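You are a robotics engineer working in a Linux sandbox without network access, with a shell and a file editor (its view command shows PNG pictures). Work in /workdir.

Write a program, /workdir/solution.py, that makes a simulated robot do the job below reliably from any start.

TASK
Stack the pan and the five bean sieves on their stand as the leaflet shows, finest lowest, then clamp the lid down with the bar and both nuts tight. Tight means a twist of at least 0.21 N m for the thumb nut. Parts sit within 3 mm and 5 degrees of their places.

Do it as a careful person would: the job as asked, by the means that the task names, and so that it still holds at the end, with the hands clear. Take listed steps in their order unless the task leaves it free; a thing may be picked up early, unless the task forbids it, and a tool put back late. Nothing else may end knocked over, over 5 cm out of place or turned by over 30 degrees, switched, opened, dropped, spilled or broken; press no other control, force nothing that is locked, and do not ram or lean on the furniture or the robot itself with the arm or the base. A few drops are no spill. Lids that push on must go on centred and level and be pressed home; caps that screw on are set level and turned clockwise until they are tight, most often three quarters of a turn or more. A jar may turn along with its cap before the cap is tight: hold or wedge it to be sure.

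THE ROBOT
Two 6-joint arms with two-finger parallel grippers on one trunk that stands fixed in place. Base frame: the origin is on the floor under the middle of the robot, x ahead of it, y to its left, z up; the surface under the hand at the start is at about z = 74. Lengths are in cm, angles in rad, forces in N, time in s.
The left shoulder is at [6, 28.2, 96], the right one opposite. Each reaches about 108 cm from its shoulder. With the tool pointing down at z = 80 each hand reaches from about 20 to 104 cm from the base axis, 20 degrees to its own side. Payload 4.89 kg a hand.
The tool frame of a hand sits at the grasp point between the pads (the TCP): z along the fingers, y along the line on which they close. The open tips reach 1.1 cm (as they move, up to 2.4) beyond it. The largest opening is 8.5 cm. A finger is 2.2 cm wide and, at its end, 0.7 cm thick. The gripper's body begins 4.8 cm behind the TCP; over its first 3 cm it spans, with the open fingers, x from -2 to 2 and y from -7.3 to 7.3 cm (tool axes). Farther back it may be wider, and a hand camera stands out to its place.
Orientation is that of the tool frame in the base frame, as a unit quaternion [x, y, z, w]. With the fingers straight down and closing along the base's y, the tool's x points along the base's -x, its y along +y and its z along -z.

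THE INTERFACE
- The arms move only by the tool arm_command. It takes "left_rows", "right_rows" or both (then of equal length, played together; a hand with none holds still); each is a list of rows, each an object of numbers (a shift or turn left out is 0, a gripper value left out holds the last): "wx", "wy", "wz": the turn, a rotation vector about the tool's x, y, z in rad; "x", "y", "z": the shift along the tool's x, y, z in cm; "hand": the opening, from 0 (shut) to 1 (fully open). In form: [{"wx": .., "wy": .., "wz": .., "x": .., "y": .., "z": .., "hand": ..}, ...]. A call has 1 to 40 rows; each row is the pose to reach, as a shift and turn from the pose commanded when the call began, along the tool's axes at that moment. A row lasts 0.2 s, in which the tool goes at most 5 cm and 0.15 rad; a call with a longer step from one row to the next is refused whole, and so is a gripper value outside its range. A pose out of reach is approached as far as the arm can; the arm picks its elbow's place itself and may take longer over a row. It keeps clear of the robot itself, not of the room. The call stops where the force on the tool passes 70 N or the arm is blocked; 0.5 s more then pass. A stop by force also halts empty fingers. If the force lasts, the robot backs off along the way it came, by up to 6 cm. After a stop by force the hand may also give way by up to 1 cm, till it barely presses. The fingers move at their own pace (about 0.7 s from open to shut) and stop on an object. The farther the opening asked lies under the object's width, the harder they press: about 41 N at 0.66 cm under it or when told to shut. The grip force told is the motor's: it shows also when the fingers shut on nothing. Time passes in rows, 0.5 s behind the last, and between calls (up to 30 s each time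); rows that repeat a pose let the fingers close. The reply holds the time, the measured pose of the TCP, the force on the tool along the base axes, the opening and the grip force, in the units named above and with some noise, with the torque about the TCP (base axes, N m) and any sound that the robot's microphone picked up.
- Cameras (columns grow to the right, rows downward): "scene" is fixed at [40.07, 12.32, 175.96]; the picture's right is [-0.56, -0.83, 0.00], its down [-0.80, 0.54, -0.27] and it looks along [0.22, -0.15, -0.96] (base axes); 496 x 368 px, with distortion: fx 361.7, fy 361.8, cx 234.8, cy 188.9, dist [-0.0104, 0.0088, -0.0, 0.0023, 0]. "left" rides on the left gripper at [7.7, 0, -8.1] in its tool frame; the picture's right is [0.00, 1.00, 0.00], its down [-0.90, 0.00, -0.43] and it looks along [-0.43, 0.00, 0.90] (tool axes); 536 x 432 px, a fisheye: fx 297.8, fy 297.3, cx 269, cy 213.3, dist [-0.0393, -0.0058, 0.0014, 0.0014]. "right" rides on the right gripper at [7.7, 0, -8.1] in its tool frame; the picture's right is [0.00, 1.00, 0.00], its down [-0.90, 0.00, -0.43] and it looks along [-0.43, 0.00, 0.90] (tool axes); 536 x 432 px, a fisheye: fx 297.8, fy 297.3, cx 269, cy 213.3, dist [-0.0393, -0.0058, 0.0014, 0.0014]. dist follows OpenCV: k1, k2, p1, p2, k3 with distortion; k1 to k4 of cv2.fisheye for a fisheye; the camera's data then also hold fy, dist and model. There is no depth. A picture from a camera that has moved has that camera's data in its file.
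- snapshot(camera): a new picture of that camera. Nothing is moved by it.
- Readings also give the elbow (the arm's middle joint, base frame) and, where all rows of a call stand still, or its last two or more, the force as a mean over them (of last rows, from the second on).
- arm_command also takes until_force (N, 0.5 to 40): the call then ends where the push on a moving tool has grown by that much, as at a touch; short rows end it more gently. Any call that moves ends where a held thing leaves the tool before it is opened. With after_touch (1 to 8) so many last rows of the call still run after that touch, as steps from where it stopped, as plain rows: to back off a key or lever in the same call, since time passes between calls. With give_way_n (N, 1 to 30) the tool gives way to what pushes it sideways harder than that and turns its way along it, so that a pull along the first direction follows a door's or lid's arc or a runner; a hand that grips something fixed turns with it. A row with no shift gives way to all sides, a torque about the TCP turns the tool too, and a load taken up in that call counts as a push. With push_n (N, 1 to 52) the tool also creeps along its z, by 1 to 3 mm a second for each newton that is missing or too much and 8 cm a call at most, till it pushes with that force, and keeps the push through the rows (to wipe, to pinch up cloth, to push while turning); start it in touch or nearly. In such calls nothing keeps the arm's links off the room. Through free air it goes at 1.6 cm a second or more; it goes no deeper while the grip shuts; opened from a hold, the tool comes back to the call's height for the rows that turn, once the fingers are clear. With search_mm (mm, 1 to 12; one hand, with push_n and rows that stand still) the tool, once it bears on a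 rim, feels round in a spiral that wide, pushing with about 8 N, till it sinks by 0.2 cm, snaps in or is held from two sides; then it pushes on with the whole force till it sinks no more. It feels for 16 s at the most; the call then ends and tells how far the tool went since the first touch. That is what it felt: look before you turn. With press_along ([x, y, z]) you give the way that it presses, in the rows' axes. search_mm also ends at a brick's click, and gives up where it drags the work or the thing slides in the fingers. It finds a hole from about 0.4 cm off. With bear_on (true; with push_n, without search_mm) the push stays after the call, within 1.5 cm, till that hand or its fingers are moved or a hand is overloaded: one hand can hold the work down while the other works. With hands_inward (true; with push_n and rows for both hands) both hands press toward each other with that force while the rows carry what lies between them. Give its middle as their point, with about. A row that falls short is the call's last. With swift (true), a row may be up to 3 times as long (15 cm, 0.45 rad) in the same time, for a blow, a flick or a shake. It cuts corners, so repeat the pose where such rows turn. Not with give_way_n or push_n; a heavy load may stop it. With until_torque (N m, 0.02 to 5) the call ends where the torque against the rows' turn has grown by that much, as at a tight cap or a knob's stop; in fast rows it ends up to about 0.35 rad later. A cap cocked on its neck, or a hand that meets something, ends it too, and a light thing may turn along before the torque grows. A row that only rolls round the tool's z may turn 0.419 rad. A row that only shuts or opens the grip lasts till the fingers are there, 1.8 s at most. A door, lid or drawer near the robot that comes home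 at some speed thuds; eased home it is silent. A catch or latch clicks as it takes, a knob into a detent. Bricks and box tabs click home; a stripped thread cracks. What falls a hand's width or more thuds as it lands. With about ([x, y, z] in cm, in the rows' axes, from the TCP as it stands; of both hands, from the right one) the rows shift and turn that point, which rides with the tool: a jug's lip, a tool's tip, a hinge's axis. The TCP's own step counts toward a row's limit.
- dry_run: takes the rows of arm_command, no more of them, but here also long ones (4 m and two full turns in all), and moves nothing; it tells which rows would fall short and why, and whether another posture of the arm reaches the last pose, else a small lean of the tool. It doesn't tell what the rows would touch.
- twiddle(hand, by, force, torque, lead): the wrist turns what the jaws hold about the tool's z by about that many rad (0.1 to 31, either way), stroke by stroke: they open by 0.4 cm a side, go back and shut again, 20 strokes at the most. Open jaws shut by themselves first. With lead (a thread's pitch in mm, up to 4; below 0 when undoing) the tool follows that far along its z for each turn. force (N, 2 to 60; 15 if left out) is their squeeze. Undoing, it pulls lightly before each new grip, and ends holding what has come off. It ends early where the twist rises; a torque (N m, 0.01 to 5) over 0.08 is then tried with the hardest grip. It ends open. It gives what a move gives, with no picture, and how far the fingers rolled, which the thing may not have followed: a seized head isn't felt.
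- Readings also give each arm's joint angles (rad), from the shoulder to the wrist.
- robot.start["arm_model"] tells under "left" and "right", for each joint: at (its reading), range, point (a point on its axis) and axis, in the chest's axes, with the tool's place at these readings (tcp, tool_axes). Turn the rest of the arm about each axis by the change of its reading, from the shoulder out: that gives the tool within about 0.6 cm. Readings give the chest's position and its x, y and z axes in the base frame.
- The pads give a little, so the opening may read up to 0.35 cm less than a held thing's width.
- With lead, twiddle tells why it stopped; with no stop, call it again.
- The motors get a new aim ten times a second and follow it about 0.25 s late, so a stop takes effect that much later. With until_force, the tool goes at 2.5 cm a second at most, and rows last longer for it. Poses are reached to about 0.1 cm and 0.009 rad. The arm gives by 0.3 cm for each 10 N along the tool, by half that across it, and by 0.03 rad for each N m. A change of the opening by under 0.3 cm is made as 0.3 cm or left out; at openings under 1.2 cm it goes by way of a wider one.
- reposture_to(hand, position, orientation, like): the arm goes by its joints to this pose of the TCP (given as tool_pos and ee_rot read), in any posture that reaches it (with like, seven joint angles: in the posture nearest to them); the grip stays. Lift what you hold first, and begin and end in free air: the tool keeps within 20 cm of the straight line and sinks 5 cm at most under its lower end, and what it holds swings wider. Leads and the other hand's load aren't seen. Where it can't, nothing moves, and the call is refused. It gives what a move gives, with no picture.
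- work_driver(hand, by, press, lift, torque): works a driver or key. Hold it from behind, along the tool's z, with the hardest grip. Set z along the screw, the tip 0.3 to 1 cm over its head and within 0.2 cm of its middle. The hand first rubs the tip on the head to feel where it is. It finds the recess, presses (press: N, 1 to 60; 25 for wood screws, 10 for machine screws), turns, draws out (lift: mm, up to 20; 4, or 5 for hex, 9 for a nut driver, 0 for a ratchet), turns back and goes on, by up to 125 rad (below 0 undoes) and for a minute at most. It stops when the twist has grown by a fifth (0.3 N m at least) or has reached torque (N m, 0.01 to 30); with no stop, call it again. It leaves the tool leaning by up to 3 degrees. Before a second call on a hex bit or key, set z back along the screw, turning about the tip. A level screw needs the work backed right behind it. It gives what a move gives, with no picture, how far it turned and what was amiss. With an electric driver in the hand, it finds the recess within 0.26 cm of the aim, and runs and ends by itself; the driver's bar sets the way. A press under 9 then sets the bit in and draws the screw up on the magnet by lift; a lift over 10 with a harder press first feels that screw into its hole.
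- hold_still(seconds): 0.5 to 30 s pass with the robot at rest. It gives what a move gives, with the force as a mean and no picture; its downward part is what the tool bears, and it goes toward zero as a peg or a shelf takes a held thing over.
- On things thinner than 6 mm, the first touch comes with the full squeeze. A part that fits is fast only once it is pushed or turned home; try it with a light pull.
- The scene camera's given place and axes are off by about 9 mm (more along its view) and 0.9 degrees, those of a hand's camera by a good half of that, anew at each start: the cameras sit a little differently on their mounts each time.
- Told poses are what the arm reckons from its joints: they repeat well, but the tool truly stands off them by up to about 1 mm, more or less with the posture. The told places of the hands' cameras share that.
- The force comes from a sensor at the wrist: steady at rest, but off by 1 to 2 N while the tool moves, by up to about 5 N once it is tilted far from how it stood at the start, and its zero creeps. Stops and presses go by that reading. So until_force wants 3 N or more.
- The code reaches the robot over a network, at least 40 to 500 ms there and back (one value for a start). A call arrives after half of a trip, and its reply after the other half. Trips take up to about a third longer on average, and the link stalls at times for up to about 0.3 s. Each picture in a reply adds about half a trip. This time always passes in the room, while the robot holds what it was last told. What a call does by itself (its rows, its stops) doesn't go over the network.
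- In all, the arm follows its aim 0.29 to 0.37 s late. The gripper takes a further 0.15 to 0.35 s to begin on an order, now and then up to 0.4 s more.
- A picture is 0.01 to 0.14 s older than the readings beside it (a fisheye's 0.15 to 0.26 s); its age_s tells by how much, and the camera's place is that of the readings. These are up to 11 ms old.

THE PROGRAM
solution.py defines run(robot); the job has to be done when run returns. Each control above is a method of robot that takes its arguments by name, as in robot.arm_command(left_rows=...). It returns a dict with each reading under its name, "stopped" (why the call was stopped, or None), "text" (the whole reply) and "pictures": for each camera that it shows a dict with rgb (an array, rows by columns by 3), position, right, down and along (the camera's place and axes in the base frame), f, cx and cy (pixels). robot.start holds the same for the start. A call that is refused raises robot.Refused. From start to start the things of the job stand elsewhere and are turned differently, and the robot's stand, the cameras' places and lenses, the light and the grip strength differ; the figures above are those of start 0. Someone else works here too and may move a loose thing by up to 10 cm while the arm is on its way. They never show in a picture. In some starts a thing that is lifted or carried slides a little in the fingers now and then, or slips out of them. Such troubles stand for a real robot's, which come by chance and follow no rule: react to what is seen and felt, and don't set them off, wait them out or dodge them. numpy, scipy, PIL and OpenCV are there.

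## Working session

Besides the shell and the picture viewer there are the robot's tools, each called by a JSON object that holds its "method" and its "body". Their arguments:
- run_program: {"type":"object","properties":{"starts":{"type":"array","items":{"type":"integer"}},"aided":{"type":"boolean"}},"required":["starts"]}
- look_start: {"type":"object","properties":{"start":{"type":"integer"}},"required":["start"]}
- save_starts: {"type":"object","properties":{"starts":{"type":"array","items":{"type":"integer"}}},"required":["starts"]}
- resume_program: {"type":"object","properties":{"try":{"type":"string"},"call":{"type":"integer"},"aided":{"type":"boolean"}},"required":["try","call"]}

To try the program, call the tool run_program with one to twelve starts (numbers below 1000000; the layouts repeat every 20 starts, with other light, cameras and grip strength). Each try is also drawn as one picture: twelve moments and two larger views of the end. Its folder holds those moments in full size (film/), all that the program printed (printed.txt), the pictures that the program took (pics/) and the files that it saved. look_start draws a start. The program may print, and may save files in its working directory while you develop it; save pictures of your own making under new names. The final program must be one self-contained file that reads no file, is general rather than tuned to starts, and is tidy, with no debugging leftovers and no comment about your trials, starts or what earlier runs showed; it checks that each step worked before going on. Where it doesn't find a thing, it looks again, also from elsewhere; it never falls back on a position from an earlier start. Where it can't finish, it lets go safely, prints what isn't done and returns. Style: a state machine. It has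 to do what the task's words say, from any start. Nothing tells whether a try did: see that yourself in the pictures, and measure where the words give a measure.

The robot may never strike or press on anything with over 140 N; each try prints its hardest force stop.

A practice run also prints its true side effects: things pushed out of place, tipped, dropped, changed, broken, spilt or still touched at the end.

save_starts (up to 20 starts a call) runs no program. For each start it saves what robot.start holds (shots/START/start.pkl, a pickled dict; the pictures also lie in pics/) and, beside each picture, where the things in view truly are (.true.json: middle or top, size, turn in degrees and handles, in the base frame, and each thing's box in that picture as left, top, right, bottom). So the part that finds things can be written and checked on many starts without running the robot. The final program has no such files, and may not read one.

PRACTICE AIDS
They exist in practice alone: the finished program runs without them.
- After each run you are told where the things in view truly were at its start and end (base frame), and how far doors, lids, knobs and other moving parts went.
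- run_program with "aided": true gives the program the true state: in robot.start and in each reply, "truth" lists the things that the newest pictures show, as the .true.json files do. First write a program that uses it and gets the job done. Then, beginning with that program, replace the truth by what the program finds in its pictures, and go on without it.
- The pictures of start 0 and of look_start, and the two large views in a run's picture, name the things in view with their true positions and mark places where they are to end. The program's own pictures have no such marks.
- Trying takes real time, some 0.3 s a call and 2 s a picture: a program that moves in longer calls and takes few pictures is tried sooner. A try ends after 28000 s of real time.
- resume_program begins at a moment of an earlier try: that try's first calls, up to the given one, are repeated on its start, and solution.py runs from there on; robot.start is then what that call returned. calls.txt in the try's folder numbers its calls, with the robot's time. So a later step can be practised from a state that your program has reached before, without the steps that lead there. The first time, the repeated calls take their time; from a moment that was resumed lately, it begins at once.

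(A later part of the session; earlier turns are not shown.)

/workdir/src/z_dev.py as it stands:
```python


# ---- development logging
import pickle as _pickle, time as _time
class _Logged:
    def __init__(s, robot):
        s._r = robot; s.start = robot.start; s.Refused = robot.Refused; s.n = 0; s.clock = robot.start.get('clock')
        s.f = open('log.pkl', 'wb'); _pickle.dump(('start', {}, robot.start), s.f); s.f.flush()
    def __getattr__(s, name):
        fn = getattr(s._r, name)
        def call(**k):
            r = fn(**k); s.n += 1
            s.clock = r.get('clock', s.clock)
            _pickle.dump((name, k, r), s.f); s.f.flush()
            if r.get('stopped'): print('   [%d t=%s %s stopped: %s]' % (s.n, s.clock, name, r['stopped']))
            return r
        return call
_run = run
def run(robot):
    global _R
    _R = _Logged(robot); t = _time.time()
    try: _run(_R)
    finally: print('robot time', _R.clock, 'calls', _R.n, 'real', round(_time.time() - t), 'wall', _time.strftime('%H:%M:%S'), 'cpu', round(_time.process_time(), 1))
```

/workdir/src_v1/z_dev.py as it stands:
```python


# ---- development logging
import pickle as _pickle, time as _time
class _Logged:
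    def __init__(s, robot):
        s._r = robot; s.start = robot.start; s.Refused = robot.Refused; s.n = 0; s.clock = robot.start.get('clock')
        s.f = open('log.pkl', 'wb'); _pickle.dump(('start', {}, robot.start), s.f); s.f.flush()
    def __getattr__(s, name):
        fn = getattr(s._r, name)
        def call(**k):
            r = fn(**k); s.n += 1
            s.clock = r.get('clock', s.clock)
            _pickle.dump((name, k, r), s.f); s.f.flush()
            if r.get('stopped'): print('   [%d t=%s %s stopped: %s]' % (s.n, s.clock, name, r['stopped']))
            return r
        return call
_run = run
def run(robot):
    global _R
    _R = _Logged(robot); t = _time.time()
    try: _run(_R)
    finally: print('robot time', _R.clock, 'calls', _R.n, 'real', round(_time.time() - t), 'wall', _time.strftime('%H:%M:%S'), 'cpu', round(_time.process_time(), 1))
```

```bash
cd /workdir && ls && wc -l src/*.py && cat build.sh && cat src/e_job.py
```

```text
__pycache__
build.sh
cal0.npy
cal0.py
dev.py
lay.py
lib0.py
logs.py
mock.py
mont.py
o0.txt
o1.txt
pics
replay.py
runs
shots
solution.py
src
src_v1
start0
t1.py
t10.py
t11.py
t12.py
t2.py
t3.py
t4.py
t5.py
t6.py
t7.py
t8.py
t9.py
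v
vis0.py
   92 src/a_base.py
  167 src/b_model.py
  345 src/c_vision.py
  184 src/d_arm.py
  668 src/e_job.py
    2 src/t_am.py
   11 src/t_dry.py
   18 src/t_survey.py
   35 src/t_torque.py
   23 src/z_dev.py
 1545 total
#!/bin/bash
cd /workdir
if [ "$1" = final ]; then cat src/[a-h]_*.py | grep -v '# dbg$' | cat -s | python3 -c "
import sys,re
s=sys.stdin.read()
s=re.sub(r'\n+(?=(def |class |# -----))', '\n\n\n', s)
s=re.sub(r'(# -{20,}[^\n]*)\n\n\n', r'\1\n\n', s)
sys.stdout.write(s)" > solution.py
else cat src/[a-h]_*.py $@ src/z_dev.py > solution.py; fi
python3 -m py_compile solution.py && wc -l solution.py
# ---------------------------------------------------------------- the job

BENCH = ((26, 100), (-64, 40))                                  # where loose parts are looked for
DEPTH = {"ring": 3.8, "lid": 4.1, "bar": 2.6, "nut": 2.8}       # height of the TCP over the foot of a gripped part
GIRTH = {"ring": 0.45, "lid": 1.8, "bar": 3.4, "nut": 2.95}     # opening when it is gripped
OPENING = {"ring": 2.05, "lid": 3.6, "bar": 4.3, "nut": 4.2}    # opening on the way down to it
ENTRY = {"ring": SPIGOT, "lid": SPIGOT, "bar": 2.3, "nut": 0.4}  # how far it slides into or over its seat
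LEAD = 0.125 / (2 * np.pi)                                      # a nut's advance for each rad
FREE_RUN = 35.0                                                 # rad that a nut turns and is still just clear of the bar
TWIST_AIM, TWIST_LEAST = 0.36, 0.27                             # N m; both leave a margin over the 0.21 asked for
AWKWARD = 12                                                    # cost of a plan above which dragging first is weighed
ATTEMPTS = 7


def lowest(entries):
    return min(entries, key=lambda entry: entry[0])


class Thread:
    """A nut on its rod: the arm that works it, where that arm has its axis, and how far it has run."""

    def __init__(self, arm, axis):
        self.arm, self.axis = arm, axis
        self.turned, self.caught, self.down, self.tight = 0.0, False, False, False

    def hand(self, heading):
        foot = max(ROD_TOP - ENTRY["nut"] - LEAD * self.turned, BAR_SEAT + BAR_HEIGHT)
        return hand_pose((*self.axis, TABLE + foot + DEPTH["nut"]), heading)


class Job:
    """The state machine: each state is a method that does one step and returns the next state."""

    def __init__(self, robot):
        self.arms = [Arm(robot, "left"), Arm(robot, "right")]
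        self.stand, self.bar = stand(), bar()
        self.nuts = [nut("first nut"), nut("second nut")]
        self.layers = [pan(), *(sieve(name, hue) for name, hue in SIEVES.items()), lid()]
        self.order = [*self.layers, self.bar, *self.nuts]
        self.seats = {part: frame((0, 0, PLATE + PITCH * level)) for level, part in enumerate(self.layers)}
        self.seats[self.bar] = frame((0, 0, BAR_SEAT))
        for side, part in zip((-1, 1), self.nuts):
            self.seats[part] = frame((side * ROD, 0, ROD_TOP - ENTRY["nut"]))
        self.placed, self.threads, self.checked = [], {}, False
        self.attempts = dict.fromkeys(self.order, 0)
        self.arm, self.part = self.arms[1], self.order[0]
        self.grasp = None               # pose of the hand that takes the part
        self.hold = None                # where the part lies in the tool's frame while it is held
        self.goal = None                # where the part is to go
        self.release = None             # pose of the hand that puts it there
        self.drag = None                # shift that frees a hemmed-in part
        self.bumps = []                 # grasps that ran into something
        self.wall = -60.0               # how far to the right the arms may go

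    def run(self):
        state = self.survey
        while state is not None:
            print('==', state.__name__, self.part.name, self.arm.side, 't', self.arm.robot.clock, 'call', self.arm.robot.n)  # dbg
            try:
                state = state()
            except (Trouble, self.arm.robot.Refused) as trouble:
                print(f"{self.part.name}: {trouble}")
                self.attempts[self.part] += 1
                if self.attempts[self.part] > ATTEMPTS + 2:
                    break
                state = self.recover if self.attempts[self.part] < ATTEMPTS else self.give_up
        self.report()

    def report(self):
        undone = [f"the {part.name} is not in place" for part in self.order if part not in self.placed]
        undone += [f"the {part.name} is not tight" for part, thread in self.threads.items() if not thread.tight]
        if undone:
            print("Not done: " + "; ".join(undone) + ".")
        elif not self.checked:
            print("All is stacked and both nuts are tight, but the last look did not bear that out.")
        else:
            print("Done: pan, sieves and lid are stacked, and the bar is clamped with both nuts tight.")

    # ------------------------------------------------------------ keeping track of things

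    def others(self, part=None):
        return [other for other in (self.stand, *self.order) if other is not part and other.pose is not None]

    def unstacked(self, part=None):
        return [other for other in self.others(part) if other not in self.placed]

    def seat(self, part):
        return self.stand.pose @ self.seats[part]

    def on_stack(self, part, pose):
        return apart(pose, self.stand.pose) < ROD + 1 and pose[2, 3] > self.seat(part)[2, 3] - 1

    def put_stand(self, pose):
        self.stand.pose = pose
        for part in self.placed:
            part.pose = self.seat(part)

    def look(self):
        view = self.arm.look()
        if self.hold is not None:
            self.part.pose = view.hand @ self.hold
        return view

    def find(self, part, views, area=BENCH):
        """Look for a part on the table; sets its pose and returns whether it was found."""
        others = self.others(part)
        best = (0.3 if part.name == "pan" else 0.4, None)
        for view in views:
            own = [other for other in views if other.arm is view.arm and view.arm.calibrated]
            for certainty, pose in sightings(view, part, area, others):
                if len(own) > 1:
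                    pose = fit(own, part, pose, others, 0.3)
                    certainty *= min(1.0, (agreement(own, part, pose, others) or 0.0) / 0.7) ** 2
                if part.pose is not None and apart(pose, part.pose) < 1.5:
                    certainty += 0.15
                best = max(best, (certainty, pose), key=lambda entry: entry[0])
            if best[0] > 0.55:
                break
        print('      find', part.name, '%.2f' % best[0], fmt(best[1]) if best[1] is not None else None)  # dbg
        if best[1] is not None:
            part.pose = best[1]
        return best[1] is not None

    def find_near(self, part, view, span=12):
        x, y = part.pose[:2, 3]
        return self.find(part, [view], ((x - span, x + span), (y - span, y + span)))

    def find_on_stack(self, part, view):
        """Look for a part that lies on top of the stack, seated or askew."""
        seat, others = self.seat(part), self.unstacked(part)
        trials = [raised(seat, lift) for lift in (0, ENTRY[part.kind])]
        trials += [seat @ frame(0.5 * UP, 0.1 * direction(k * np.pi / 3)) for k in range(6)]
        pose = best_of(view, part, trials, others, 0.5 if part.kind == "nut" else 2.0)
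        found = (agreement([view], part, pose, others) or 0) > 0.6 and pose[2, 3] > seat[2, 3] - 0.5
        print('      on stack', part.name, fmt(inverse(seat) @ pose), agreement([view], part, pose, others))  # dbg
        if found:
            part.pose = pose
        return found

    def search(self, part):
        """Look for a part from one place after another, with either hand."""
        spots = [((x, side * y, 110), heading) for heading in (np.pi, 0.6 * np.pi, 1.4 * np.pi)
                 for x, y in ((64, 14), (68, 34), (46, 30)) for side in (-1, 1)]
        spots.sort(key=lambda spot: (spot[1] != np.pi, (spot[0][1] > 0) != (self.arm.side == "left")))
        if part.pose is not None:
            x, y = part.pose[:2, 3]
            spots.insert(0, ((np.clip(x - 3, 42, 80), np.clip(y, -40, 35), 108), np.pi))
        for position, heading in spots:
            self.use(self.arms[int(position[1] < 0)])
            self.travel(self.arm.within_reach(hand_pose(position, heading)), opening=Arm.OPEN)
            if self.find(part, [self.look()]):
                return
        self.attempts[self.part] += 2
        raise Trouble(f"the {part.name} is nowhere to be seen")

    def watch_stand(self, view):
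        """Bring the stand's pose up to date; returns False if the view shows that it has gone."""
        others = self.others(self.stand)
        pose = fit([view], self.stand, self.stand.pose, others, 0.4)
        share = agreement([view], self.stand, pose, others)
        print('      stand', fmt(pose), share)  # dbg
        if share is None:
            return True
        if share < 0.55:
            before = self.stand.pose
            x, y = before[:2, 3]
            found = sightings(view, self.stand, ((x - 12, x + 12), (y - 12, y + 12)), self.unstacked(self.stand))
            if not found:
                return False
            pose = facing(max(found, key=lambda entry: entry[0])[1], before)
        self.put_stand(pose)
        return True

    def seated(self, view, part, seat):
        others = self.unstacked(part) + [other for other in self.nuts if other in self.placed and other is not part]
        pose = fit([view], part, seat, others, 0.3)
        pose = settle([view], part, pose, others, level_freedom(part) + (0, 0, 0.3, 0.05, 0.05, 0))
        error, share = inverse(seat) @ pose, agreement([view], part, pose, others) or 0
        print('      seated', part.name, fmt(error), share)  # dbg
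        return (share > 0.45 and np.linalg.norm(error[:2, 3]) < 0.4 and abs(error[2, 3]) < 0.35
                and tilt_of(error) < (0.1 if part.kind == "nut" else 0.04))

    # ------------------------------------------------------------ planning

    def clearance(self, arm, pose, part, place):
        """The least gap between the hand and the other parts, on the way down to a part at some place."""
        points = arm.underside(pose, OPENING[part.kind])
        return gap_to(points, self.unstacked(part) if self.on_stack(part, place) else self.others(part))

    def cost(self, arm, pose, part, place):
        """How awkward a pose of the hand is; infinite if it will not do."""
        if not arm.reaches(pose) or arm.right_edge(pose) < self.wall:
            return np.inf
        gap = self.clearance(arm, pose, part, place)
        if gap < 0.2:
            return np.inf
        stretch = arm.posture(raised(pose, 10))[1]
        bumped = sum(np.exp(-(apart(pose, bump) / 3) ** 2 - (2 * np.sin(yaw_of(pose) - yaw_of(bump))) ** 2) for bump in self.bumps)
        return (3 / gap * (gap < 3) + 0.25 * arm.roll_at(pose) ** 2 + 0.03 * stretch + 0.4 * max(0, stretch - 74)
                + 0.4 * max(0, -58 - arm.right_edge(pose)) + 6 * bumped)

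    def grasps(self, part, place, makeshift=False):
        """(cost, pose) for the ways to grip a part; makeshift ones serve only to drag it."""
        headings = np.arange(24) * np.pi / 12 - yaw_of(place) if part.round else (0, np.pi)
        offsets = {"ring": [(0, side * (RING - WALL / 2), 0) for side in (-1, 1)],
                   "bar": [(x, 0, 0) for x in ((0, -4, 4, -7, 7) if makeshift else (0, -2, 2, -4, 4))]}
        leans = (0, -0.3, 0.3) if makeshift else (0,)
        return [(0.5 * abs(offset[0]) + 5 * abs(lean), place @ hand_pose((DEPTH[part.kind] + 0.4 * makeshift) * UP, heading)
                 @ frame(offset) @ frame(2 * UP, (0, lean, 0)) @ frame(-2 * UP))
                for heading in headings for offset in offsets.get(part.kind, [(0, 0, 0)]) for lean in leans]

    def deliveries(self, arm, part, hold, goal):
        """(cost, pose) for the ways in which a hand can bring a held part to a goal."""
        turn = yaw_of(goal) - heading_and_lean(goal @ inverse(hold))[0]
        turns = turn + np.arange(12) * np.pi / 6 if part.round else (0, np.pi)
        poses = [goal @ frame(turn=angle * UP) @ inverse(hold) for angle in turns]
        return [(self.cost(arm, pose, part, goal), pose) for pose in poses]

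    def plan(self, part, place):
        """The best (cost, arm, grasp) for bringing a part from a place to its seat."""
        best = (np.inf, None, None)
        for arm in self.arms:
            ends = {}
            for extra, grasp in self.grasps(part, place):
                cost = extra + self.cost(arm, grasp, part, place) + 1.5 * (arm is not self.arm)
                if cost < best[0]:
                    hold = inverse(grasp) @ place
                    key = tuple(hold[:2, 3].round(1) + 0.0)
                    if key not in ends:
                        ends[key] = self.deliveries(arm, part, hold, self.seat(part))
                    cost += min(end + 0.4 * abs(arm.roll_at(pose) - arm.roll_at(grasp)) for end, pose in ends[key])
                    best = lowest([best, (cost, arm, grasp)])
        return best

    def plan_drag(self, part):
        """The best (cost, arm, grasp, shift) for dragging a part to where it can be taken."""
        cost, arm, grasp = lowest([(extra + self.cost(arm, grasp, part, part.pose), arm, grasp)
                                   for arm in self.arms for extra, grasp in self.grasps(part, part.pose, True)])
        rim, others = carry(part.pose, part.solids[0].rim), self.others(part)
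        room = min(0.5, gap_to(rim, others)) - 0.05
        options = [(np.inf, arm, grasp, None)]
        for way in direction(np.arange(12) * np.pi / 6):
            for distance in range(1, 19):
                shift = distance * way
                place = shifted(part.pose, shift)
                if gap_to(rim + shift, others) < room or np.isinf(self.cost(arm, shifted(grasp, shift), part, place)):
                    break
                if distance % 3 == 0:
                    options.append((cost + self.plan(part, place)[0] + 0.3 * distance, arm, grasp, shift))
        return lowest(options)

    def delivery(self):
        """The pose of the hand that puts the held part at its goal."""
        arm = self.arm
        cost, pose = lowest([(cost + 0.4 * abs(arm.roll_at(pose) - arm.roll), pose)
                             for cost, pose in self.deliveries(arm, self.part, self.hold, self.goal)])
        if np.isinf(cost):
            raise Trouble("the hand cannot bring it to its place")
        return pose

    def aim(self):
        """Correct the delivery pose for the latest goal and hold."""
        turn = heading_and_lean(self.release)[0] - heading_and_lean(self.goal @ inverse(self.hold))[0]
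< truncated lines 320-400 >
...for part in self.others()))
        return self.approach

    def measure_camera(self, views):
        arm, marks = self.arm, []
        for part in (self.stand, *self.layers[1:-1], self.bar):
            if self.find(part, views) if part.pose is None else any(self.find_near(part, view, 3) for view in views):
                marks.append(part)
        if self.stand in marks:
            for part, pose in zip(marks, calibrate(arm, views, marks, self.others)):
                part.pose = pose
            arm.calibrated = (agreement(views[:4], self.stand, self.stand.pose, self.others(self.stand)) or 0) > 0.6
        print('      mount', arm.side, arm.mount.round(4), [part.name for part in marks], fmt(self.stand.pose))  # dbg
        if not arm.calibrated:
            arm.mount, self.stand.pose = np.zeros(6), None
            raise Trouble(f"the {arm.side} camera could not be measured")

    def approach(self):
        """Go over the next part until it is seen to lie where the grasp was planned."""
        part = self.part = next(part for part in self.order if part not in self.placed)
        if part.pose is None:
            self.search(part)
        for _ in range(5):
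            planned = part.pose
            choice = (*self.plan(part, planned), None)
            if choice[0] > AWKWARD and not self.on_stack(part, planned):
                choice = lowest([choice, self.plan_drag(part)])
            cost, arm, grasp, self.drag = choice
            if np.isinf(cost):
                raise Trouble("no hand can get at it")
            self.use(arm)
            hover = arm.within_reach(raised(grasp, 9))
            self.travel(hover, opening=OPENING[part.kind])
            if not (self.find_on_stack if self.on_stack(part, planned) else self.find_near)(part, self.look()):
                self.search(part)
                continue
            part.pose = facing(part.pose, planned, part.round)
            self.grasp = part.pose @ inverse(planned) @ grasp
            print('      grasp', arm.side, fmt(self.grasp), 'moved %.2f' % apart(self.grasp, grasp), 'gap %.2f' % self.clearance(arm, self.grasp, part, part.pose), 'drag', self.drag)  # dbg
            if (apart(self.grasp, grasp) < 1.2 and abs(wrap(yaw_of(self.grasp) - yaw_of(grasp))) < 0.1
                    and self.clearance(arm, self.grasp, part, part.pose) > 0.1):
                return self.take
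        raise Trouble("it does not stay where it is seen")

    def take(self):
        """Go down, grip the part and lift it."""
        arm, part = self.arm, self.part
        self.move(raised(self.grasp, 6), raised(self.grasp, 3), speed=2.5)
        if arm.touch(self.grasp, speed=0.5):
            self.bumps.append(self.grasp)
            raise Trouble("the fingers met something on the way down")
        arm.grip(0)
        print('      grip', arm.width, arm.force, fmt(arm.pose))  # dbg
        if not self.gripping():
            raise Trouble("the fingers did not close on it")
        if self.drag is not None:
            return self.drag_clear
        hold = inverse(arm.pose) @ part.pose
        hold[:2, 3] = (inverse(self.grasp) @ part.pose)[:2, 3]
        self.hold = in_hand(self.look(), part, hold)
        if self.hold is None:
            raise Trouble("it is not between the fingers as it should be")
        self.move(raised(self.grasp, 2), speed=1.0)
        return self.sight

    def drag_clear(self):
        """Drag the gripped part over the table to where there is room to take it."""
        if self.arm.touch(shifted(self.grasp, self.drag), force=12, speed=0.5):
            raise Trouble("it caught on something while it was dragged")
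        self.part.pose = shifted(self.part.pose, self.drag)
        self.let_go()
        return self.approach

    # ------------------------------------------------------------ states: stacking

    def sight(self):
        """Bring the camera over the place where the part goes, and measure that place."""
        arm, part = self.arm, self.part
        for _ in range(3):
            self.goal = self.seat(part)
            self.release = self.delivery()
            inward = np.sign(self.release[:3, 1] @ (arm.base - self.release[:3, 3]))
            beside = {"lid": (-7.5, 0, 0), "bar": (-5, 11 * inward, 0)}.get(part.kind, (-3, 0, 0))
            spot = self.release @ frame(beside)
            self.travel(arm.within_reach(raised(spot, TRAVEL - spot[2, 3])), speed=3.5)
            view, before = self.check_hold(), self.stand.pose
            if self.watch_stand(view) and apart(before, self.stand.pose) < 1.5:
                self.goal = self.measure_seat(view)
                return self.lower
        raise Trouble("the stand is not where it was")

    def measure_seat(self, view):
        """Where the part has to go, by the rod that it goes over or the part that it will rest on."""
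        part, seat = self.part, self.seat(self.part)
        if part.kind == "nut":
            mark, expected, others = rod_tip(), raised(seat, ENTRY["nut"]), [part]
        elif self.placed:
            mark = self.placed[-1]
            expected, others = mark.pose, self.unstacked()
        else:
            return seat
        pose = fit([view], mark, expected, others, 0.3)
        off = pose[:3, 3] - expected[:3, 3]
        print('      mark', mark.name, fmt(pose), agreement([view], mark, pose, others), 'off', off.round(2))  # dbg
        if (agreement([view], mark, pose, others) or 0) < 0.55:
            return seat
        if part.kind == "bar":
            return shifted(seat, off / 2)
        return shifted(seat, off - unit(off) * min(0.04 * (part.kind != "nut"), np.linalg.norm(off)))

    def shortfall(self):
        """How far the held part is above its goal."""
        return (self.arm.pose @ self.hold - self.goal)[2, 3]

    def lower(self):
        """Lower the part on to its seat and feel that it gets all the way down; if not, try a little aside."""
        arm, part = self.arm, self.part
        entry = ENTRY[part.kind]
        play = min(0.4, 0.6 * entry)
        self.aim()
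        self.move(*arm.route(raised(self.release, entry + 3.5), arm.position[2]), speed=3.5)
        for aside in (np.zeros(3), np.zeros(3), *(0.2 * direction(np.array([0, 2, 4, 1, 3, 5]) * np.pi / 3))):
            self.check_hold()
            self.aim()
            target = shifted(self.release, aside)
            self.move(raised(target, entry + 2), raised(target, entry + 0.6), speed=1.2)
            touched = arm.touch(raised(target, -0.7), speed=0.25)
            print('      touched', touched, 'short %.2f' % self.shortfall(), (arm.pose - target)[:2, 3].round(2), arm.force)  # dbg
            if not self.gripping():
                raise Trouble("it slipped from the fingers")
            if not touched:
                raise Trouble("there is nothing under it")
            if self.shortfall() > play:
                self.check_hold()
            if self.shortfall() <= play:
                return self.mount_nut if part.kind == "nut" else self.inspect
            self.move(raised(arm.pose, 1.5), speed=1.0)
        raise Trouble("it does not go down on to its seat")

    def inspect(self):
        """Let go, and see from above that the part has stayed on its seat."""
        self.let_go()
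        self.rise()
        view = self.look()
        self.watch_stand(view)
        if not self.seated(view, self.part, self.seat(self.part)):
            raise Trouble("it does not sit right")
        return self.accept

    def accept(self):
        self.placed.append(self.part)
        self.put_stand(self.stand.pose)
        return self.approach

    # ------------------------------------------------------------ states: the nuts

    def mount_nut(self):
        """The nut stands on the tip of its rod: give it its first turn."""
        arm, pivot = self.arm, self.hold[0, 3]
        self.threads[self.part] = Thread(arm, carry(arm.pose, np.array([pivot, 0, 0]))[:2])
        self.hold = None
        self.accept()
        self.catch(pivot)
        return self.start_thread

    def catch(self, pivot=0.0):
        """Turn the gripped nut under a light push, then pull to feel whether the thread holds it."""
        arm, thread = self.arm, self.threads[self.part]
        angle = min(2.6, Arm.ROLL - arm.roll)
        arm.spin(angle, 0, step=0.14, pivot=pivot, push_n=6)
        low = arm.position[2]
        print('      pushed', angle, arm.position, arm.force, arm.twist)  # dbg
        arm.send([row(frame(-lift * UP)) for lift in (0.2, 0.4, 0.55, 0.55, 0.55)])
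        print('      pull', arm.position[2] - low, arm.force, arm.width)  # dbg
        if self.gripping() and arm.position[2] - low < 0.15:
            thread.caught, thread.turned = True, angle
        arm.send([row(frame(0.4 * UP))] * 2)

    def wind_back(self):
        """Bring the open hand round the nut, with the wrist at the start of its range; returns the pose to grip in."""
        thread = self.threads[self.part]
        self.use(thread.arm)
        arm = self.arm
        pose = thread.hand(np.pi + arm.posture(thread.hand(0))[0] + Arm.ROLL - 0.05)
        if np.linalg.norm(arm.position - pose[:3, 3]) < 1:
            arm.spin(0.05 - Arm.ROLL - arm.roll, OPENING["nut"])
        else:
            self.travel(raised(pose, 3), opening=OPENING["nut"])
            arm.touch(pose, speed=0.5)
        if arm.stopped:
            raise Trouble("the fingers met something beside it")
        return pose

    def check_nut(self):
        """The fingers have to be on the nut; if it has left its rod, it is a loose part again."""
        if not self.gripping():
            self.placed.remove(self.part)
            del self.threads[self.part]
            raise Trouble("it is not on its rod")

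    def start_thread(self):
        """Take the nut afresh and turn it until its thread has caught."""
        for _ in range(5):
            if self.threads[self.part].caught:
                return self.run_down
            start = self.wind_back()
            self.arm.spin(0, 0, start=start)
            self.check_nut()
            self.catch()
        raise Trouble("its thread does not catch")

    def spin_on(self, limit):
        """Spin the nut on, stroke by stroke, until it has turned as far as the limit or bears on the bar."""
        thread = self.threads[self.part]
        for _ in range(14):
            if thread.down or thread.turned > limit - 0.5:
                return
            start = self.wind_back()
            arm, unloaded = self.arm, self.arm.force
            angle, roll = min(2 * Arm.ROLL - 0.1, limit - thread.turned), arm.roll
            stopped = arm.spin(angle, GIRTH["nut"] - 0.35, LEAD * angle, start=start, until_torque=0.08)
            self.check_nut()
            thread.turned += arm.roll - roll
            thread.axis = thread.axis + np.clip(0.025 * (arm.force - unloaded)[:2], -0.15, 0.15)
            thread.down = stopped is not None and thread.turned > FREE_RUN - 6
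            print('      stroke %.2f %.2f' % (arm.roll - roll, thread.turned), thread.axis.round(2), unloaded, arm.force, arm.twist, arm.width, bool(stopped))  # dbg
        raise Trouble("it does not run down to the bar")

    def leave_nut(self):
        self.let_go()
        self.rise()

    def run_down(self):
        """Run the first nut to just over the bar, so that the bar stays level, and the second on to it."""
        first = len(self.threads) == 1
        self.spin_on(FREE_RUN if first else np.inf)
        self.leave_nut()
        return self.approach if first else self.tighten

    def twist_nut(self):
        """Turn the nut in slow, short steps with the hardest grip; returns the greatest twist that it stood."""
        best = 0.0
        for _ in range(3):
            start = self.wind_back()
            arm, zero, twist = self.arm, self.arm.twist, TWIST_AIM
            while arm.roll < 0:
                arm.spin(np.clip(2 * (TWIST_AIM - twist), 0.2, 0.6), 0, step=0.035, start=start)
                self.check_nut()
                start, twist = None, arm.twist - zero
                best = max(best, twist)
                print('      twist %.2f %.2f zero %.2f' % (arm.roll, twist, zero), arm.force, arm.width, arm.position)  # dbg
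                if best >= TWIST_AIM or arm.stopped:
                    return best
            if best >= TWIST_LEAST:
                break
        return best

    def tighten(self):
        """Tighten the nuts in turn, and try the first again after the second."""
        for self.part in (*self.nuts, self.nuts[0]):
            self.spin_on(np.inf)
            thread = self.threads[self.part]
            thread.tight = self.twist_nut() >= TWIST_LEAST
            if not thread.tight:
                raise Trouble("it does not come tight")
            self.leave_nut()
        return self.review

    def review(self):
        """See that the bar lies on the lid and the nuts on the bar."""
        view = self.overlook_stand()
        seats = {part: raised(self.seat(part), BAR_SEAT + BAR_HEIGHT - self.seats[part][2, 3]) for part in self.nuts}
        seats[self.bar] = self.seat(self.bar)
        self.checked = all([self.seated(view, part, seat) for part, seat in seats.items()])
        return self.finish

    def finish(self):
        for arm in self.arms:
            self.park(arm)

    # ------------------------------------------------------------ states: after a mishap

    def recover(self):
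        """Get the hand clear, and go on from what is known of the part."""
        self.arm.rest()
        if not all(arm.calibrated for arm in self.arms):
            return self.survey
        if self.hold is not None and self.gripping():
            return self.sight if self.attempts[self.part] % 2 else self.set_down
        self.let_go()
        self.rise()
        return self.start_thread if self.part in self.threads else self.locate

    def put_back(self):
        """Put the held part down where it was taken."""
        self.travel(raised(self.grasp, 4), speed=3.5)
        self.arm.touch(raised(self.grasp, -0.5), speed=0.4)

    def set_down(self):
        self.put_back()
        self.let_go()
        self.rise()
        return self.locate

    def locate(self):
        """Find the part again, on the stack or on the table."""
        part = self.part
        if part.pose is not None and apart(part.pose, self.stand.pose) < 14 and part.kind != "nut":
            view = self.overlook_stand()
            if self.seated(view, part, self.seat(part)):
                return self.accept
            if self.find_on_stack(part, view):
                return self.approach
        self.search(part)
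        return self.approach

    def give_up(self):
        if self.hold is not None and self.gripping():
            self.put_back()
        self.let_go()
        return self.finish


def run(robot):
    Job(robot).run()
```

```bash
cd /workdir && cat src/d_arm.py src/a_base.py src/z_dev.py
```

```text
# ---------------------------------------------------------------- arms

class Arm:
    """One arm with its gripper and camera."""

    WRIST, OFFSET, KNUCKLE, REACH, ROLL = 24.2, 13.7, 10.0, 80.2, 2.85
    OPEN = 8.5

    def __init__(self, robot, side):
        self.robot, self.side = robot, side
        self.sign = 1 if side == "right" else -1
        self.base = np.add(robot.start["arm_model"][side]["point"][0], robot.start["chest position"])
        self.mount, self.calibrated = np.zeros(6), False
        self.note(robot.start)

    def note(self, reply):
        side = self.side
        self.pose = frame(reply[side + "_tool_pos"], Rotation.from_quat(reply[side + "_ee_rot"]).as_rotvec())
        self.width = reply[side + "_width"]
        self.force = np.array(reply.get(side + "_mean force", reply[side + "_wrist_force"]), float)
        self.twist = reply[side + "_torque"][2]
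        self.roll = self.sign * reply[side + "_joint angles"][6]
        self.stopped = reply["stopped"]

    @property
    def position(self):
        return self.pose[:3, 3].copy()

    def posture(self, pose):
        """The arm's bearing, its stretch from the shoulder, and where its outer wrist joint is."""
        wrist = pose[:3, 3] - self.WRIST * pose[:3, 2] - self.base
        span = max(np.hypot(wrist[0], wrist[1]), self.OFFSET + 1)
        bearing = np.arctan2(wrist[1], wrist[0]) - self.sign * np.arcsin(self.OFFSET / span)
        across = direction(bearing + np.pi / 2)
        knuckle = wrist - self.sign * self.OFFSET * across - self.KNUCKLE * unit(np.cross(pose[:3, 2], across))
        return bearing, np.linalg.norm(knuckle), knuckle + self.base

    def roll_at(self, pose):
        return wrap(np.pi + self.posture(pose)[0] - heading_and_lean(pose)[0])

    def reaches(self, pose):
        return 16 < self.posture(pose)[1] < self.REACH and abs(self.roll_at(pose)) < self.ROLL

    def within_reach(self, pose):
        """The pose, with the fingers leaned outward as far as it takes to get there."""
        pose = pose.copy()
        for _ in range(40):
            bearing, stretch, _ = self.posture(pose)
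            if stretch < self.REACH:
                break
            turn = direction(bearing - np.pi / 2) * max(0.002, (stretch - self.REACH) / 30)
            pose[:3, :3] = frame(turn=turn)[:3, :3] @ pose[:3, :3]
        return pose

    def coordinates(self, pose):
        """Position, lean and a heading that is unwrapped within the range of the wrist."""
        lean = heading_and_lean(pose)[1]
        return np.r_[pose[:3, 3], np.pi + self.posture(pose)[0] - self.roll_at(pose), lean]

    def trace(self, targets, speed):
        """Coordinates for each row of a straight path through the targets."""
        corners = np.array([self.coordinates(pose) for pose in [self.pose, *targets]])
        steps = np.diff(corners, axis=0)
        cost = np.maximum(np.linalg.norm(steps[:, :3], axis=1) / speed, np.linalg.norm(steps[:, 3:], axis=1) / 0.13)
        clock = np.r_[0, np.cumsum(cost + 1e-6)]
        ticks = np.linspace(0, clock[-1], int(np.ceil(clock[-1])) + 1)
        return np.column_stack([np.interp(ticks, clock, column) for column in corners.T])

    def rows(self, trace, opening=None):
        """Rows that follow a trace from the present pose, eased at both ends."""
        padded = np.vstack([trace[:1], trace, trace[-1:], trace[-1:]])
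        rows, start, before = [], inverse(self.pose), self.pose
        for c in (padded[:-2] + padded[1:-1] + padded[2:]) / 3:
            pose = hand_pose(c[:3], c[3], c[4:])
            if self.posture(pose)[1] > self.REACH + 0.7:
                pose = self.within_reach(pose)
            gap = Rotation.from_matrix(before[:3, :3].T @ pose[:3, :3]).as_rotvec()
            parts = int(np.linalg.norm(gap) / 0.147) + 1
            for share in np.arange(1, parts + 1) / parts:
                between = before @ frame(turn=share * gap)
                between[:3, 3] += share * (pose[:3, 3] - before[:3, 3])
                rows.append(row(start @ between, opening))
            before = pose
        return rows

    def send(self, rows, **options):
        self.note(self.robot.arm_command(**{self.side + "_rows": rows}, **options))
        return self.stopped

    def go(self, *targets, speed=4.5, opening=None, **options):
        """Move through the targets; returns why the arm stopped early, or None."""
        for piece in pieces(self.trace(targets, speed)):
            if self.send(self.rows(piece, opening), **options):
                break
        return self.stopped

    def route(self, target, height=TRAVEL):
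        """Up, across and down to the target."""
        level = max(height, min(self.pose[2, 3], target[2, 3]))
        corners = [self.within_reach(raised(end, level - end[2, 3])) for end in (self.pose, target) if end[2, 3] < level - 0.3]
        return [*corners, target]

    def grip(self, opening):
        self.send([row(opening=opening)] * 2)

    def touch(self, target, force=6.0, speed=0.3):
        """Creep toward a target; returns whether something was met on the way."""
        return self.go(target, speed=speed, until_force=force) is not None

    def spin(self, angle, opening, advance=0.0, step=0.4, start=None, pivot=0.0, **options):
        """Go to `start` if given, set the grip, and roll clockwise about an axis `pivot` ahead of the TCP."""
        first = np.eye(4) if start is None else inverse(self.pose) @ start
        axis = frame((pivot, 0, 0))
        rows = [row(first @ axis @ frame(advance * share * UP, angle * share * UP) @ inverse(axis), opening)
                for share in np.linspace(0, 1, int(abs(angle) / step) + 2)]
        return self.send([row(first), *rows], **options)

    def rest(self, seconds=0.5):
        self.note(self.robot.hold_still(seconds=seconds))

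    def look(self):
        self.rest()
        return View(self.robot.snapshot(camera=self.side)["pictures"][self.side], self)

    def underside(self, pose, opening):
        """Points on the downward faces of the hand and the wrist."""
        inner, tip = opening / 2, fingertip(opening)
        faces = [(-2, 2, 0, inner, -4.8), (-1.1, 1.1, inner, inner + 0.7, tip), (-1.35, 1.35, inner, inner + 1.5, tip - 1.4),
                 (-2, 2, inner, inner + 2.5, -2.0), (-2, 2, inner, min(inner + 4.3, 7.3), -3.5),
                 (-2, 2, inner, 6.5 + 0.1 * opening, -5.0), (-5.7, 10, 0, 2, -7.5)]
        points = np.array([(x, side * y, z) for back, front, near, far, z in faces for side in (-1, 1)
                           for x in np.linspace(back, front, int(front - back) + 2)
                           for y in np.linspace(near, far, int(far - near) + 2)])
        around = direction(np.arange(24) * np.pi / 12)
        flange = np.vstack([4.6 * around - height * UP for height in (8, 13, 18)])
        bearing, _, knuckle = self.posture(pose)
        across = self.sign * direction(bearing + np.pi / 2)
        joints = np.array([pose[:3, 3] - self.WRIST * pose[:3, 2], knuckle + self.OFFSET * across, knuckle - 2 * across])
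        axis = np.vstack([np.linspace(a, b, 8) for a, b in zip(joints, joints[1:])])
        rim = 3 * around[::4] - 3.5 * UP
        return np.vstack([carry(pose, points), carry(pose, flange), axis - 4.5 * UP, (axis[:, None] + rim).reshape(-1, 3)])

    def right_edge(self, pose):
        """How far to the right the hand or the wrist comes."""
        return min(pose[1, 3] - 10, self.posture(pose)[2][1] - 6)


def fingertip(opening):
    """How far the fingers reach beyond the TCP."""
    return 2.4 - 1.3 * (opening / Arm.OPEN) ** 2.3


def row(step=np.eye(4), opening=None):
    turn = Rotation.from_matrix(step[:3, :3]).as_rotvec()
    values = dict(zip(("x", "y", "z", "wx", "wy", "wz"), map(float, (*step[:3, 3], *turn))))
    if opening is not None:
        values["hand"] = opening / Arm.OPEN
    return values


def pieces(trace, longest=22):
    """Cut a trace into stretches that fit one call each."""
    count = int(np.ceil((len(trace) - 1) / longest))
    cuts = np.linspace(0, len(trace) - 1, count + 1).round().astype(int)
    return [trace[a:b + 1] for a, b in zip(cuts, cuts[1:])]


def go_together(arms, routes, opening=None):
    """Move both arms at once, each along its own route."""
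    traces = [arm.trace(route, 4.5) for arm, route in zip(arms, routes)]
    count = max(map(len, traces))
    traces = [np.vstack([trace, trace[[-1] * (count - len(trace))]]) for trace in traces]
    for stretch in zip(*map(pieces, traces)):
        rows = [arm.rows(piece, opening) for arm, piece in zip(arms, stretch)]
        count = max(map(len, rows))
        reply = arms[0].robot.arm_command(
            **{arm.side + "_rows": own + own[-1:] * (count - len(own)) for arm, own in zip(arms, rows)})
        for arm in arms:
            arm.note(reply)
        if reply["stopped"]:
            return reply["stopped"]
    return None


"""Stack the pan, the five sieves and the lid on their stand and clamp them with the bar and nuts.

Lengths are in cm, angles in rad.  Poses are 4 x 4 matrices in the base frame; a part's own frame
has its origin in the middle of its foot and z up.
"""
import cv2
import numpy as np
from scipy.spatial.transform import Rotation

TABLE = 74.0
TRAVEL = 103.5          # height of the TCP at which hand and load pass over the rods
UP = np.array([0.0, 0.0, 1.0])


class Trouble(Exception):
    """A step did not work out."""


# ---------------------------------------------------------------- geometry

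def unit(v):
    return v / (np.linalg.norm(v, axis=-1, keepdims=True) + 1e-12)


def wrap(angle):
    return (angle + np.pi) % (2 * np.pi) - np.pi


def direction(angle):
    return np.stack([np.cos(angle), np.sin(angle), 0 * angle], -1)


def frame(position=(0, 0, 0), turn=(0, 0, 0)):
    pose = np.eye(4)
    pose[:3, :3] = Rotation.from_rotvec(turn).as_matrix()
    pose[:3, 3] = position
    return pose


def upright(x, y, z=TABLE, yaw=0.0):
    return frame((x, y, z), (0, 0, yaw))


def carry(pose, points):
    return points @ pose[:3, :3].T + pose[:3, 3]


def inverse(pose):
    return np.linalg.inv(pose)


def shifted(pose, shift):
    return frame(shift) @ pose


def raised(pose, height):
    return shifted(pose, height * UP)


def yaw_of(pose):
    return np.arctan2(pose[1, 0], pose[0, 0])


def tilt_of(pose):
    return np.arccos(np.clip(pose[2, 2], -1, 1))


def apart(a, b):
    """Distance between two poses as seen from above."""
    return np.linalg.norm(a[:2, 3] - b[:2, 3])


def facing(pose, like, freely=False):
    """The pose, turned about its own axis (freely, or by a half turn) to face as another does."""
    turn = wrap(yaw_of(like) - yaw_of(pose))
    return pose @ frame(turn=(turn if freely else np.pi * np.round(turn / np.pi)) * UP)


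def hand_pose(position, heading, lean=(0, 0)):
    """Fingers down, the camera's side toward `heading`, then leaned by a level rotation vector."""
    pose = frame(position, (lean[0], lean[1], 0))
    x = direction(heading)
    pose[:3, :3] = pose[:3, :3] @ np.column_stack([x, np.cross(-UP, x), -UP])
    return pose


def heading_and_lean(pose):
    axis = np.cross(-UP, pose[:3, 2])
    lean = unit(axis) * np.arctan2(np.linalg.norm(axis), -pose[2, 2])
    return yaw_of(frame(turn=-lean) @ pose), lean[:2]




# ---- development logging
import pickle as _pickle, time as _time
class _Logged:
    def __init__(s, robot):
        s._r = robot; s.start = robot.start; s.Refused = robot.Refused; s.n = 0; s.clock = robot.start.get('clock')
        s.f = open('log.pkl', 'wb'); _pickle.dump(('start', {}, robot.start), s.f); s.f.flush()
    def __getattr__(s, name):
        fn = getattr(s._r, name)
        def call(**k):
            r = fn(**k); s.n += 1
            s.clock = r.get('clock', s.clock)
            _pickle.dump((name, k, r), s.f); s.f.flush()
            if r.get('stopped'): print('   [%d t=%s %s stopped: %s]' % (s.n, s.clock, name, r['stopped']))
            return r
        return call
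_run = run
def run(robot):
    global _R
    _R = _Logged(robot); t = _time.time()
    try: _run(_R)
    finally: print('robot time', _R.clock, 'calls', _R.n, 'real', round(_time.time() - t), 'wall', _time.strftime('%H:%M:%S'), 'cpu', round(_time.process_time(), 1))
```

```bash
cd /workdir && sed -n 255,345p src/e_job.py
```

```text
        cost, pose = lowest([(cost + 0.4 * abs(arm.roll_at(pose) - arm.roll), pose)
                             for cost, pose in self.deliveries(arm, self.part, self.hold, self.goal)])
        if np.isinf(cost):
            raise Trouble("the hand cannot bring it to its place")
        return pose

    def aim(self):
        """Correct the delivery pose for the latest goal and hold."""
        turn = heading_and_lean(self.release)[0] - heading_and_lean(self.goal @ inverse(self.hold))[0]
        turn = turn if self.part.round else np.pi * np.round(turn / np.pi)
        self.release = self.goal @ frame(turn=turn * UP) @ inverse(self.hold)

    # ------------------------------------------------------------ moving

    def move(self, *targets, **options):
        if self.arm.go(*targets, **options):
            raise Trouble(f"the {self.arm.side} arm stopped: {self.arm.stopped}")

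    def travel(self, target, **options):
        self.move(*self.arm.route(target), **options)

    def rise(self):
        if self.arm.position[2] < TRAVEL - 0.3:
            self.move(self.arm.within_reach(raised(self.arm.pose, TRAVEL - self.arm.position[2])))

    def park(self, arm):
        rest = hand_pose((40, -46 * arm.sign, 108), np.pi)
        if apart(arm.pose, rest) > 2 and arm.go(*arm.route(rest)):
            raise Trouble(f"the {arm.side} arm stopped: {arm.stopped}")

    def use(self, arm):
        self.park(self.arms[arm is self.arms[0]])
        self.arm = arm

    def overlook_stand(self):
        """A view of the whole stand from above."""
        arm = self.arm
        spot = self.stand.pose[:3, 3] + 5 * unit(self.stand.pose[:3, 1] * np.sign(-self.stand.pose[0, 1]))
        self.travel(arm.within_reach(hand_pose((*spot[:2], TRAVEL + 2), 0.95 * np.pi)), opening=Arm.OPEN)
        view = self.look()
        if not self.watch_stand(view):
            before = self.stand.pose
            self.search(self.stand)
            self.put_stand(facing(self.stand.pose, before))
            raise Trouble("the stand has moved")
        return view

    def gripping(self):
        girth = GIRTH[self.part.kind]
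        return girth - 0.3 < self.arm.width < girth + 0.5

    def check_hold(self):
        """Look at the held part, note where it lies in the fingers, and return the view."""
        view = self.look()
        hold = in_hand(view, self.part, self.hold) if self.gripping() else None
        if hold is None:
            raise Trouble("it is not in the hand as it should be")
        self.hold, self.part.pose = hold, view.hand @ hold
        return view

    def let_go(self):
        if self.hold is not None:
            self.part.pose = self.arm.pose @ self.hold
        self.arm.grip(OPENING[self.part.kind])
        self.hold = None

    # ------------------------------------------------------------ states: finding and taking

    def survey(self):
        """Look over the bench with both hands, and let each measure its camera round the stand."""
        views = []
        for x, y, z in ((54, 26, 114), (70, 30, 108)):
            routes = [arm.route(hand_pose((x, -arm.sign * y, z), np.pi)) for arm in self.arms]
            if go_together(self.arms, routes, Arm.OPEN):
                raise Trouble("the arms stopped on their way to look round")
            views += [arm.look() for arm in self.arms]
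        if not self.find(self.stand, views):
            self.search(self.stand)
        for arm in self.arms:
            self.use(arm)
            spot = self.stand.pose[:2, 3] + 7 * unit(arm.base[:2] - self.stand.pose[:2, 3])
            ahead = np.pi + arm.posture(hand_pose((*spot, TRAVEL), np.pi))[0]
            for turn, back, z in ((-1.7, 0, 104), (-0.6, 5, 112), (0.6, 0, 104), (1.7, 2, 108)):
                self.travel(arm.within_reach(hand_pose((spot[0] - back, spot[1], z), ahead + turn)))
                views.insert(0, arm.look())
            self.measure_camera([view for view in views if view.arm is arm])
        for part in sorted(self.order, key=lambda part: part.name == "pan"):
            if part.pose is None:
                self.find(part, views)
        self.wall = min(self.wall, *(part.pose[1, 3] - 20 for part in self.others()))
        return self.approach
```

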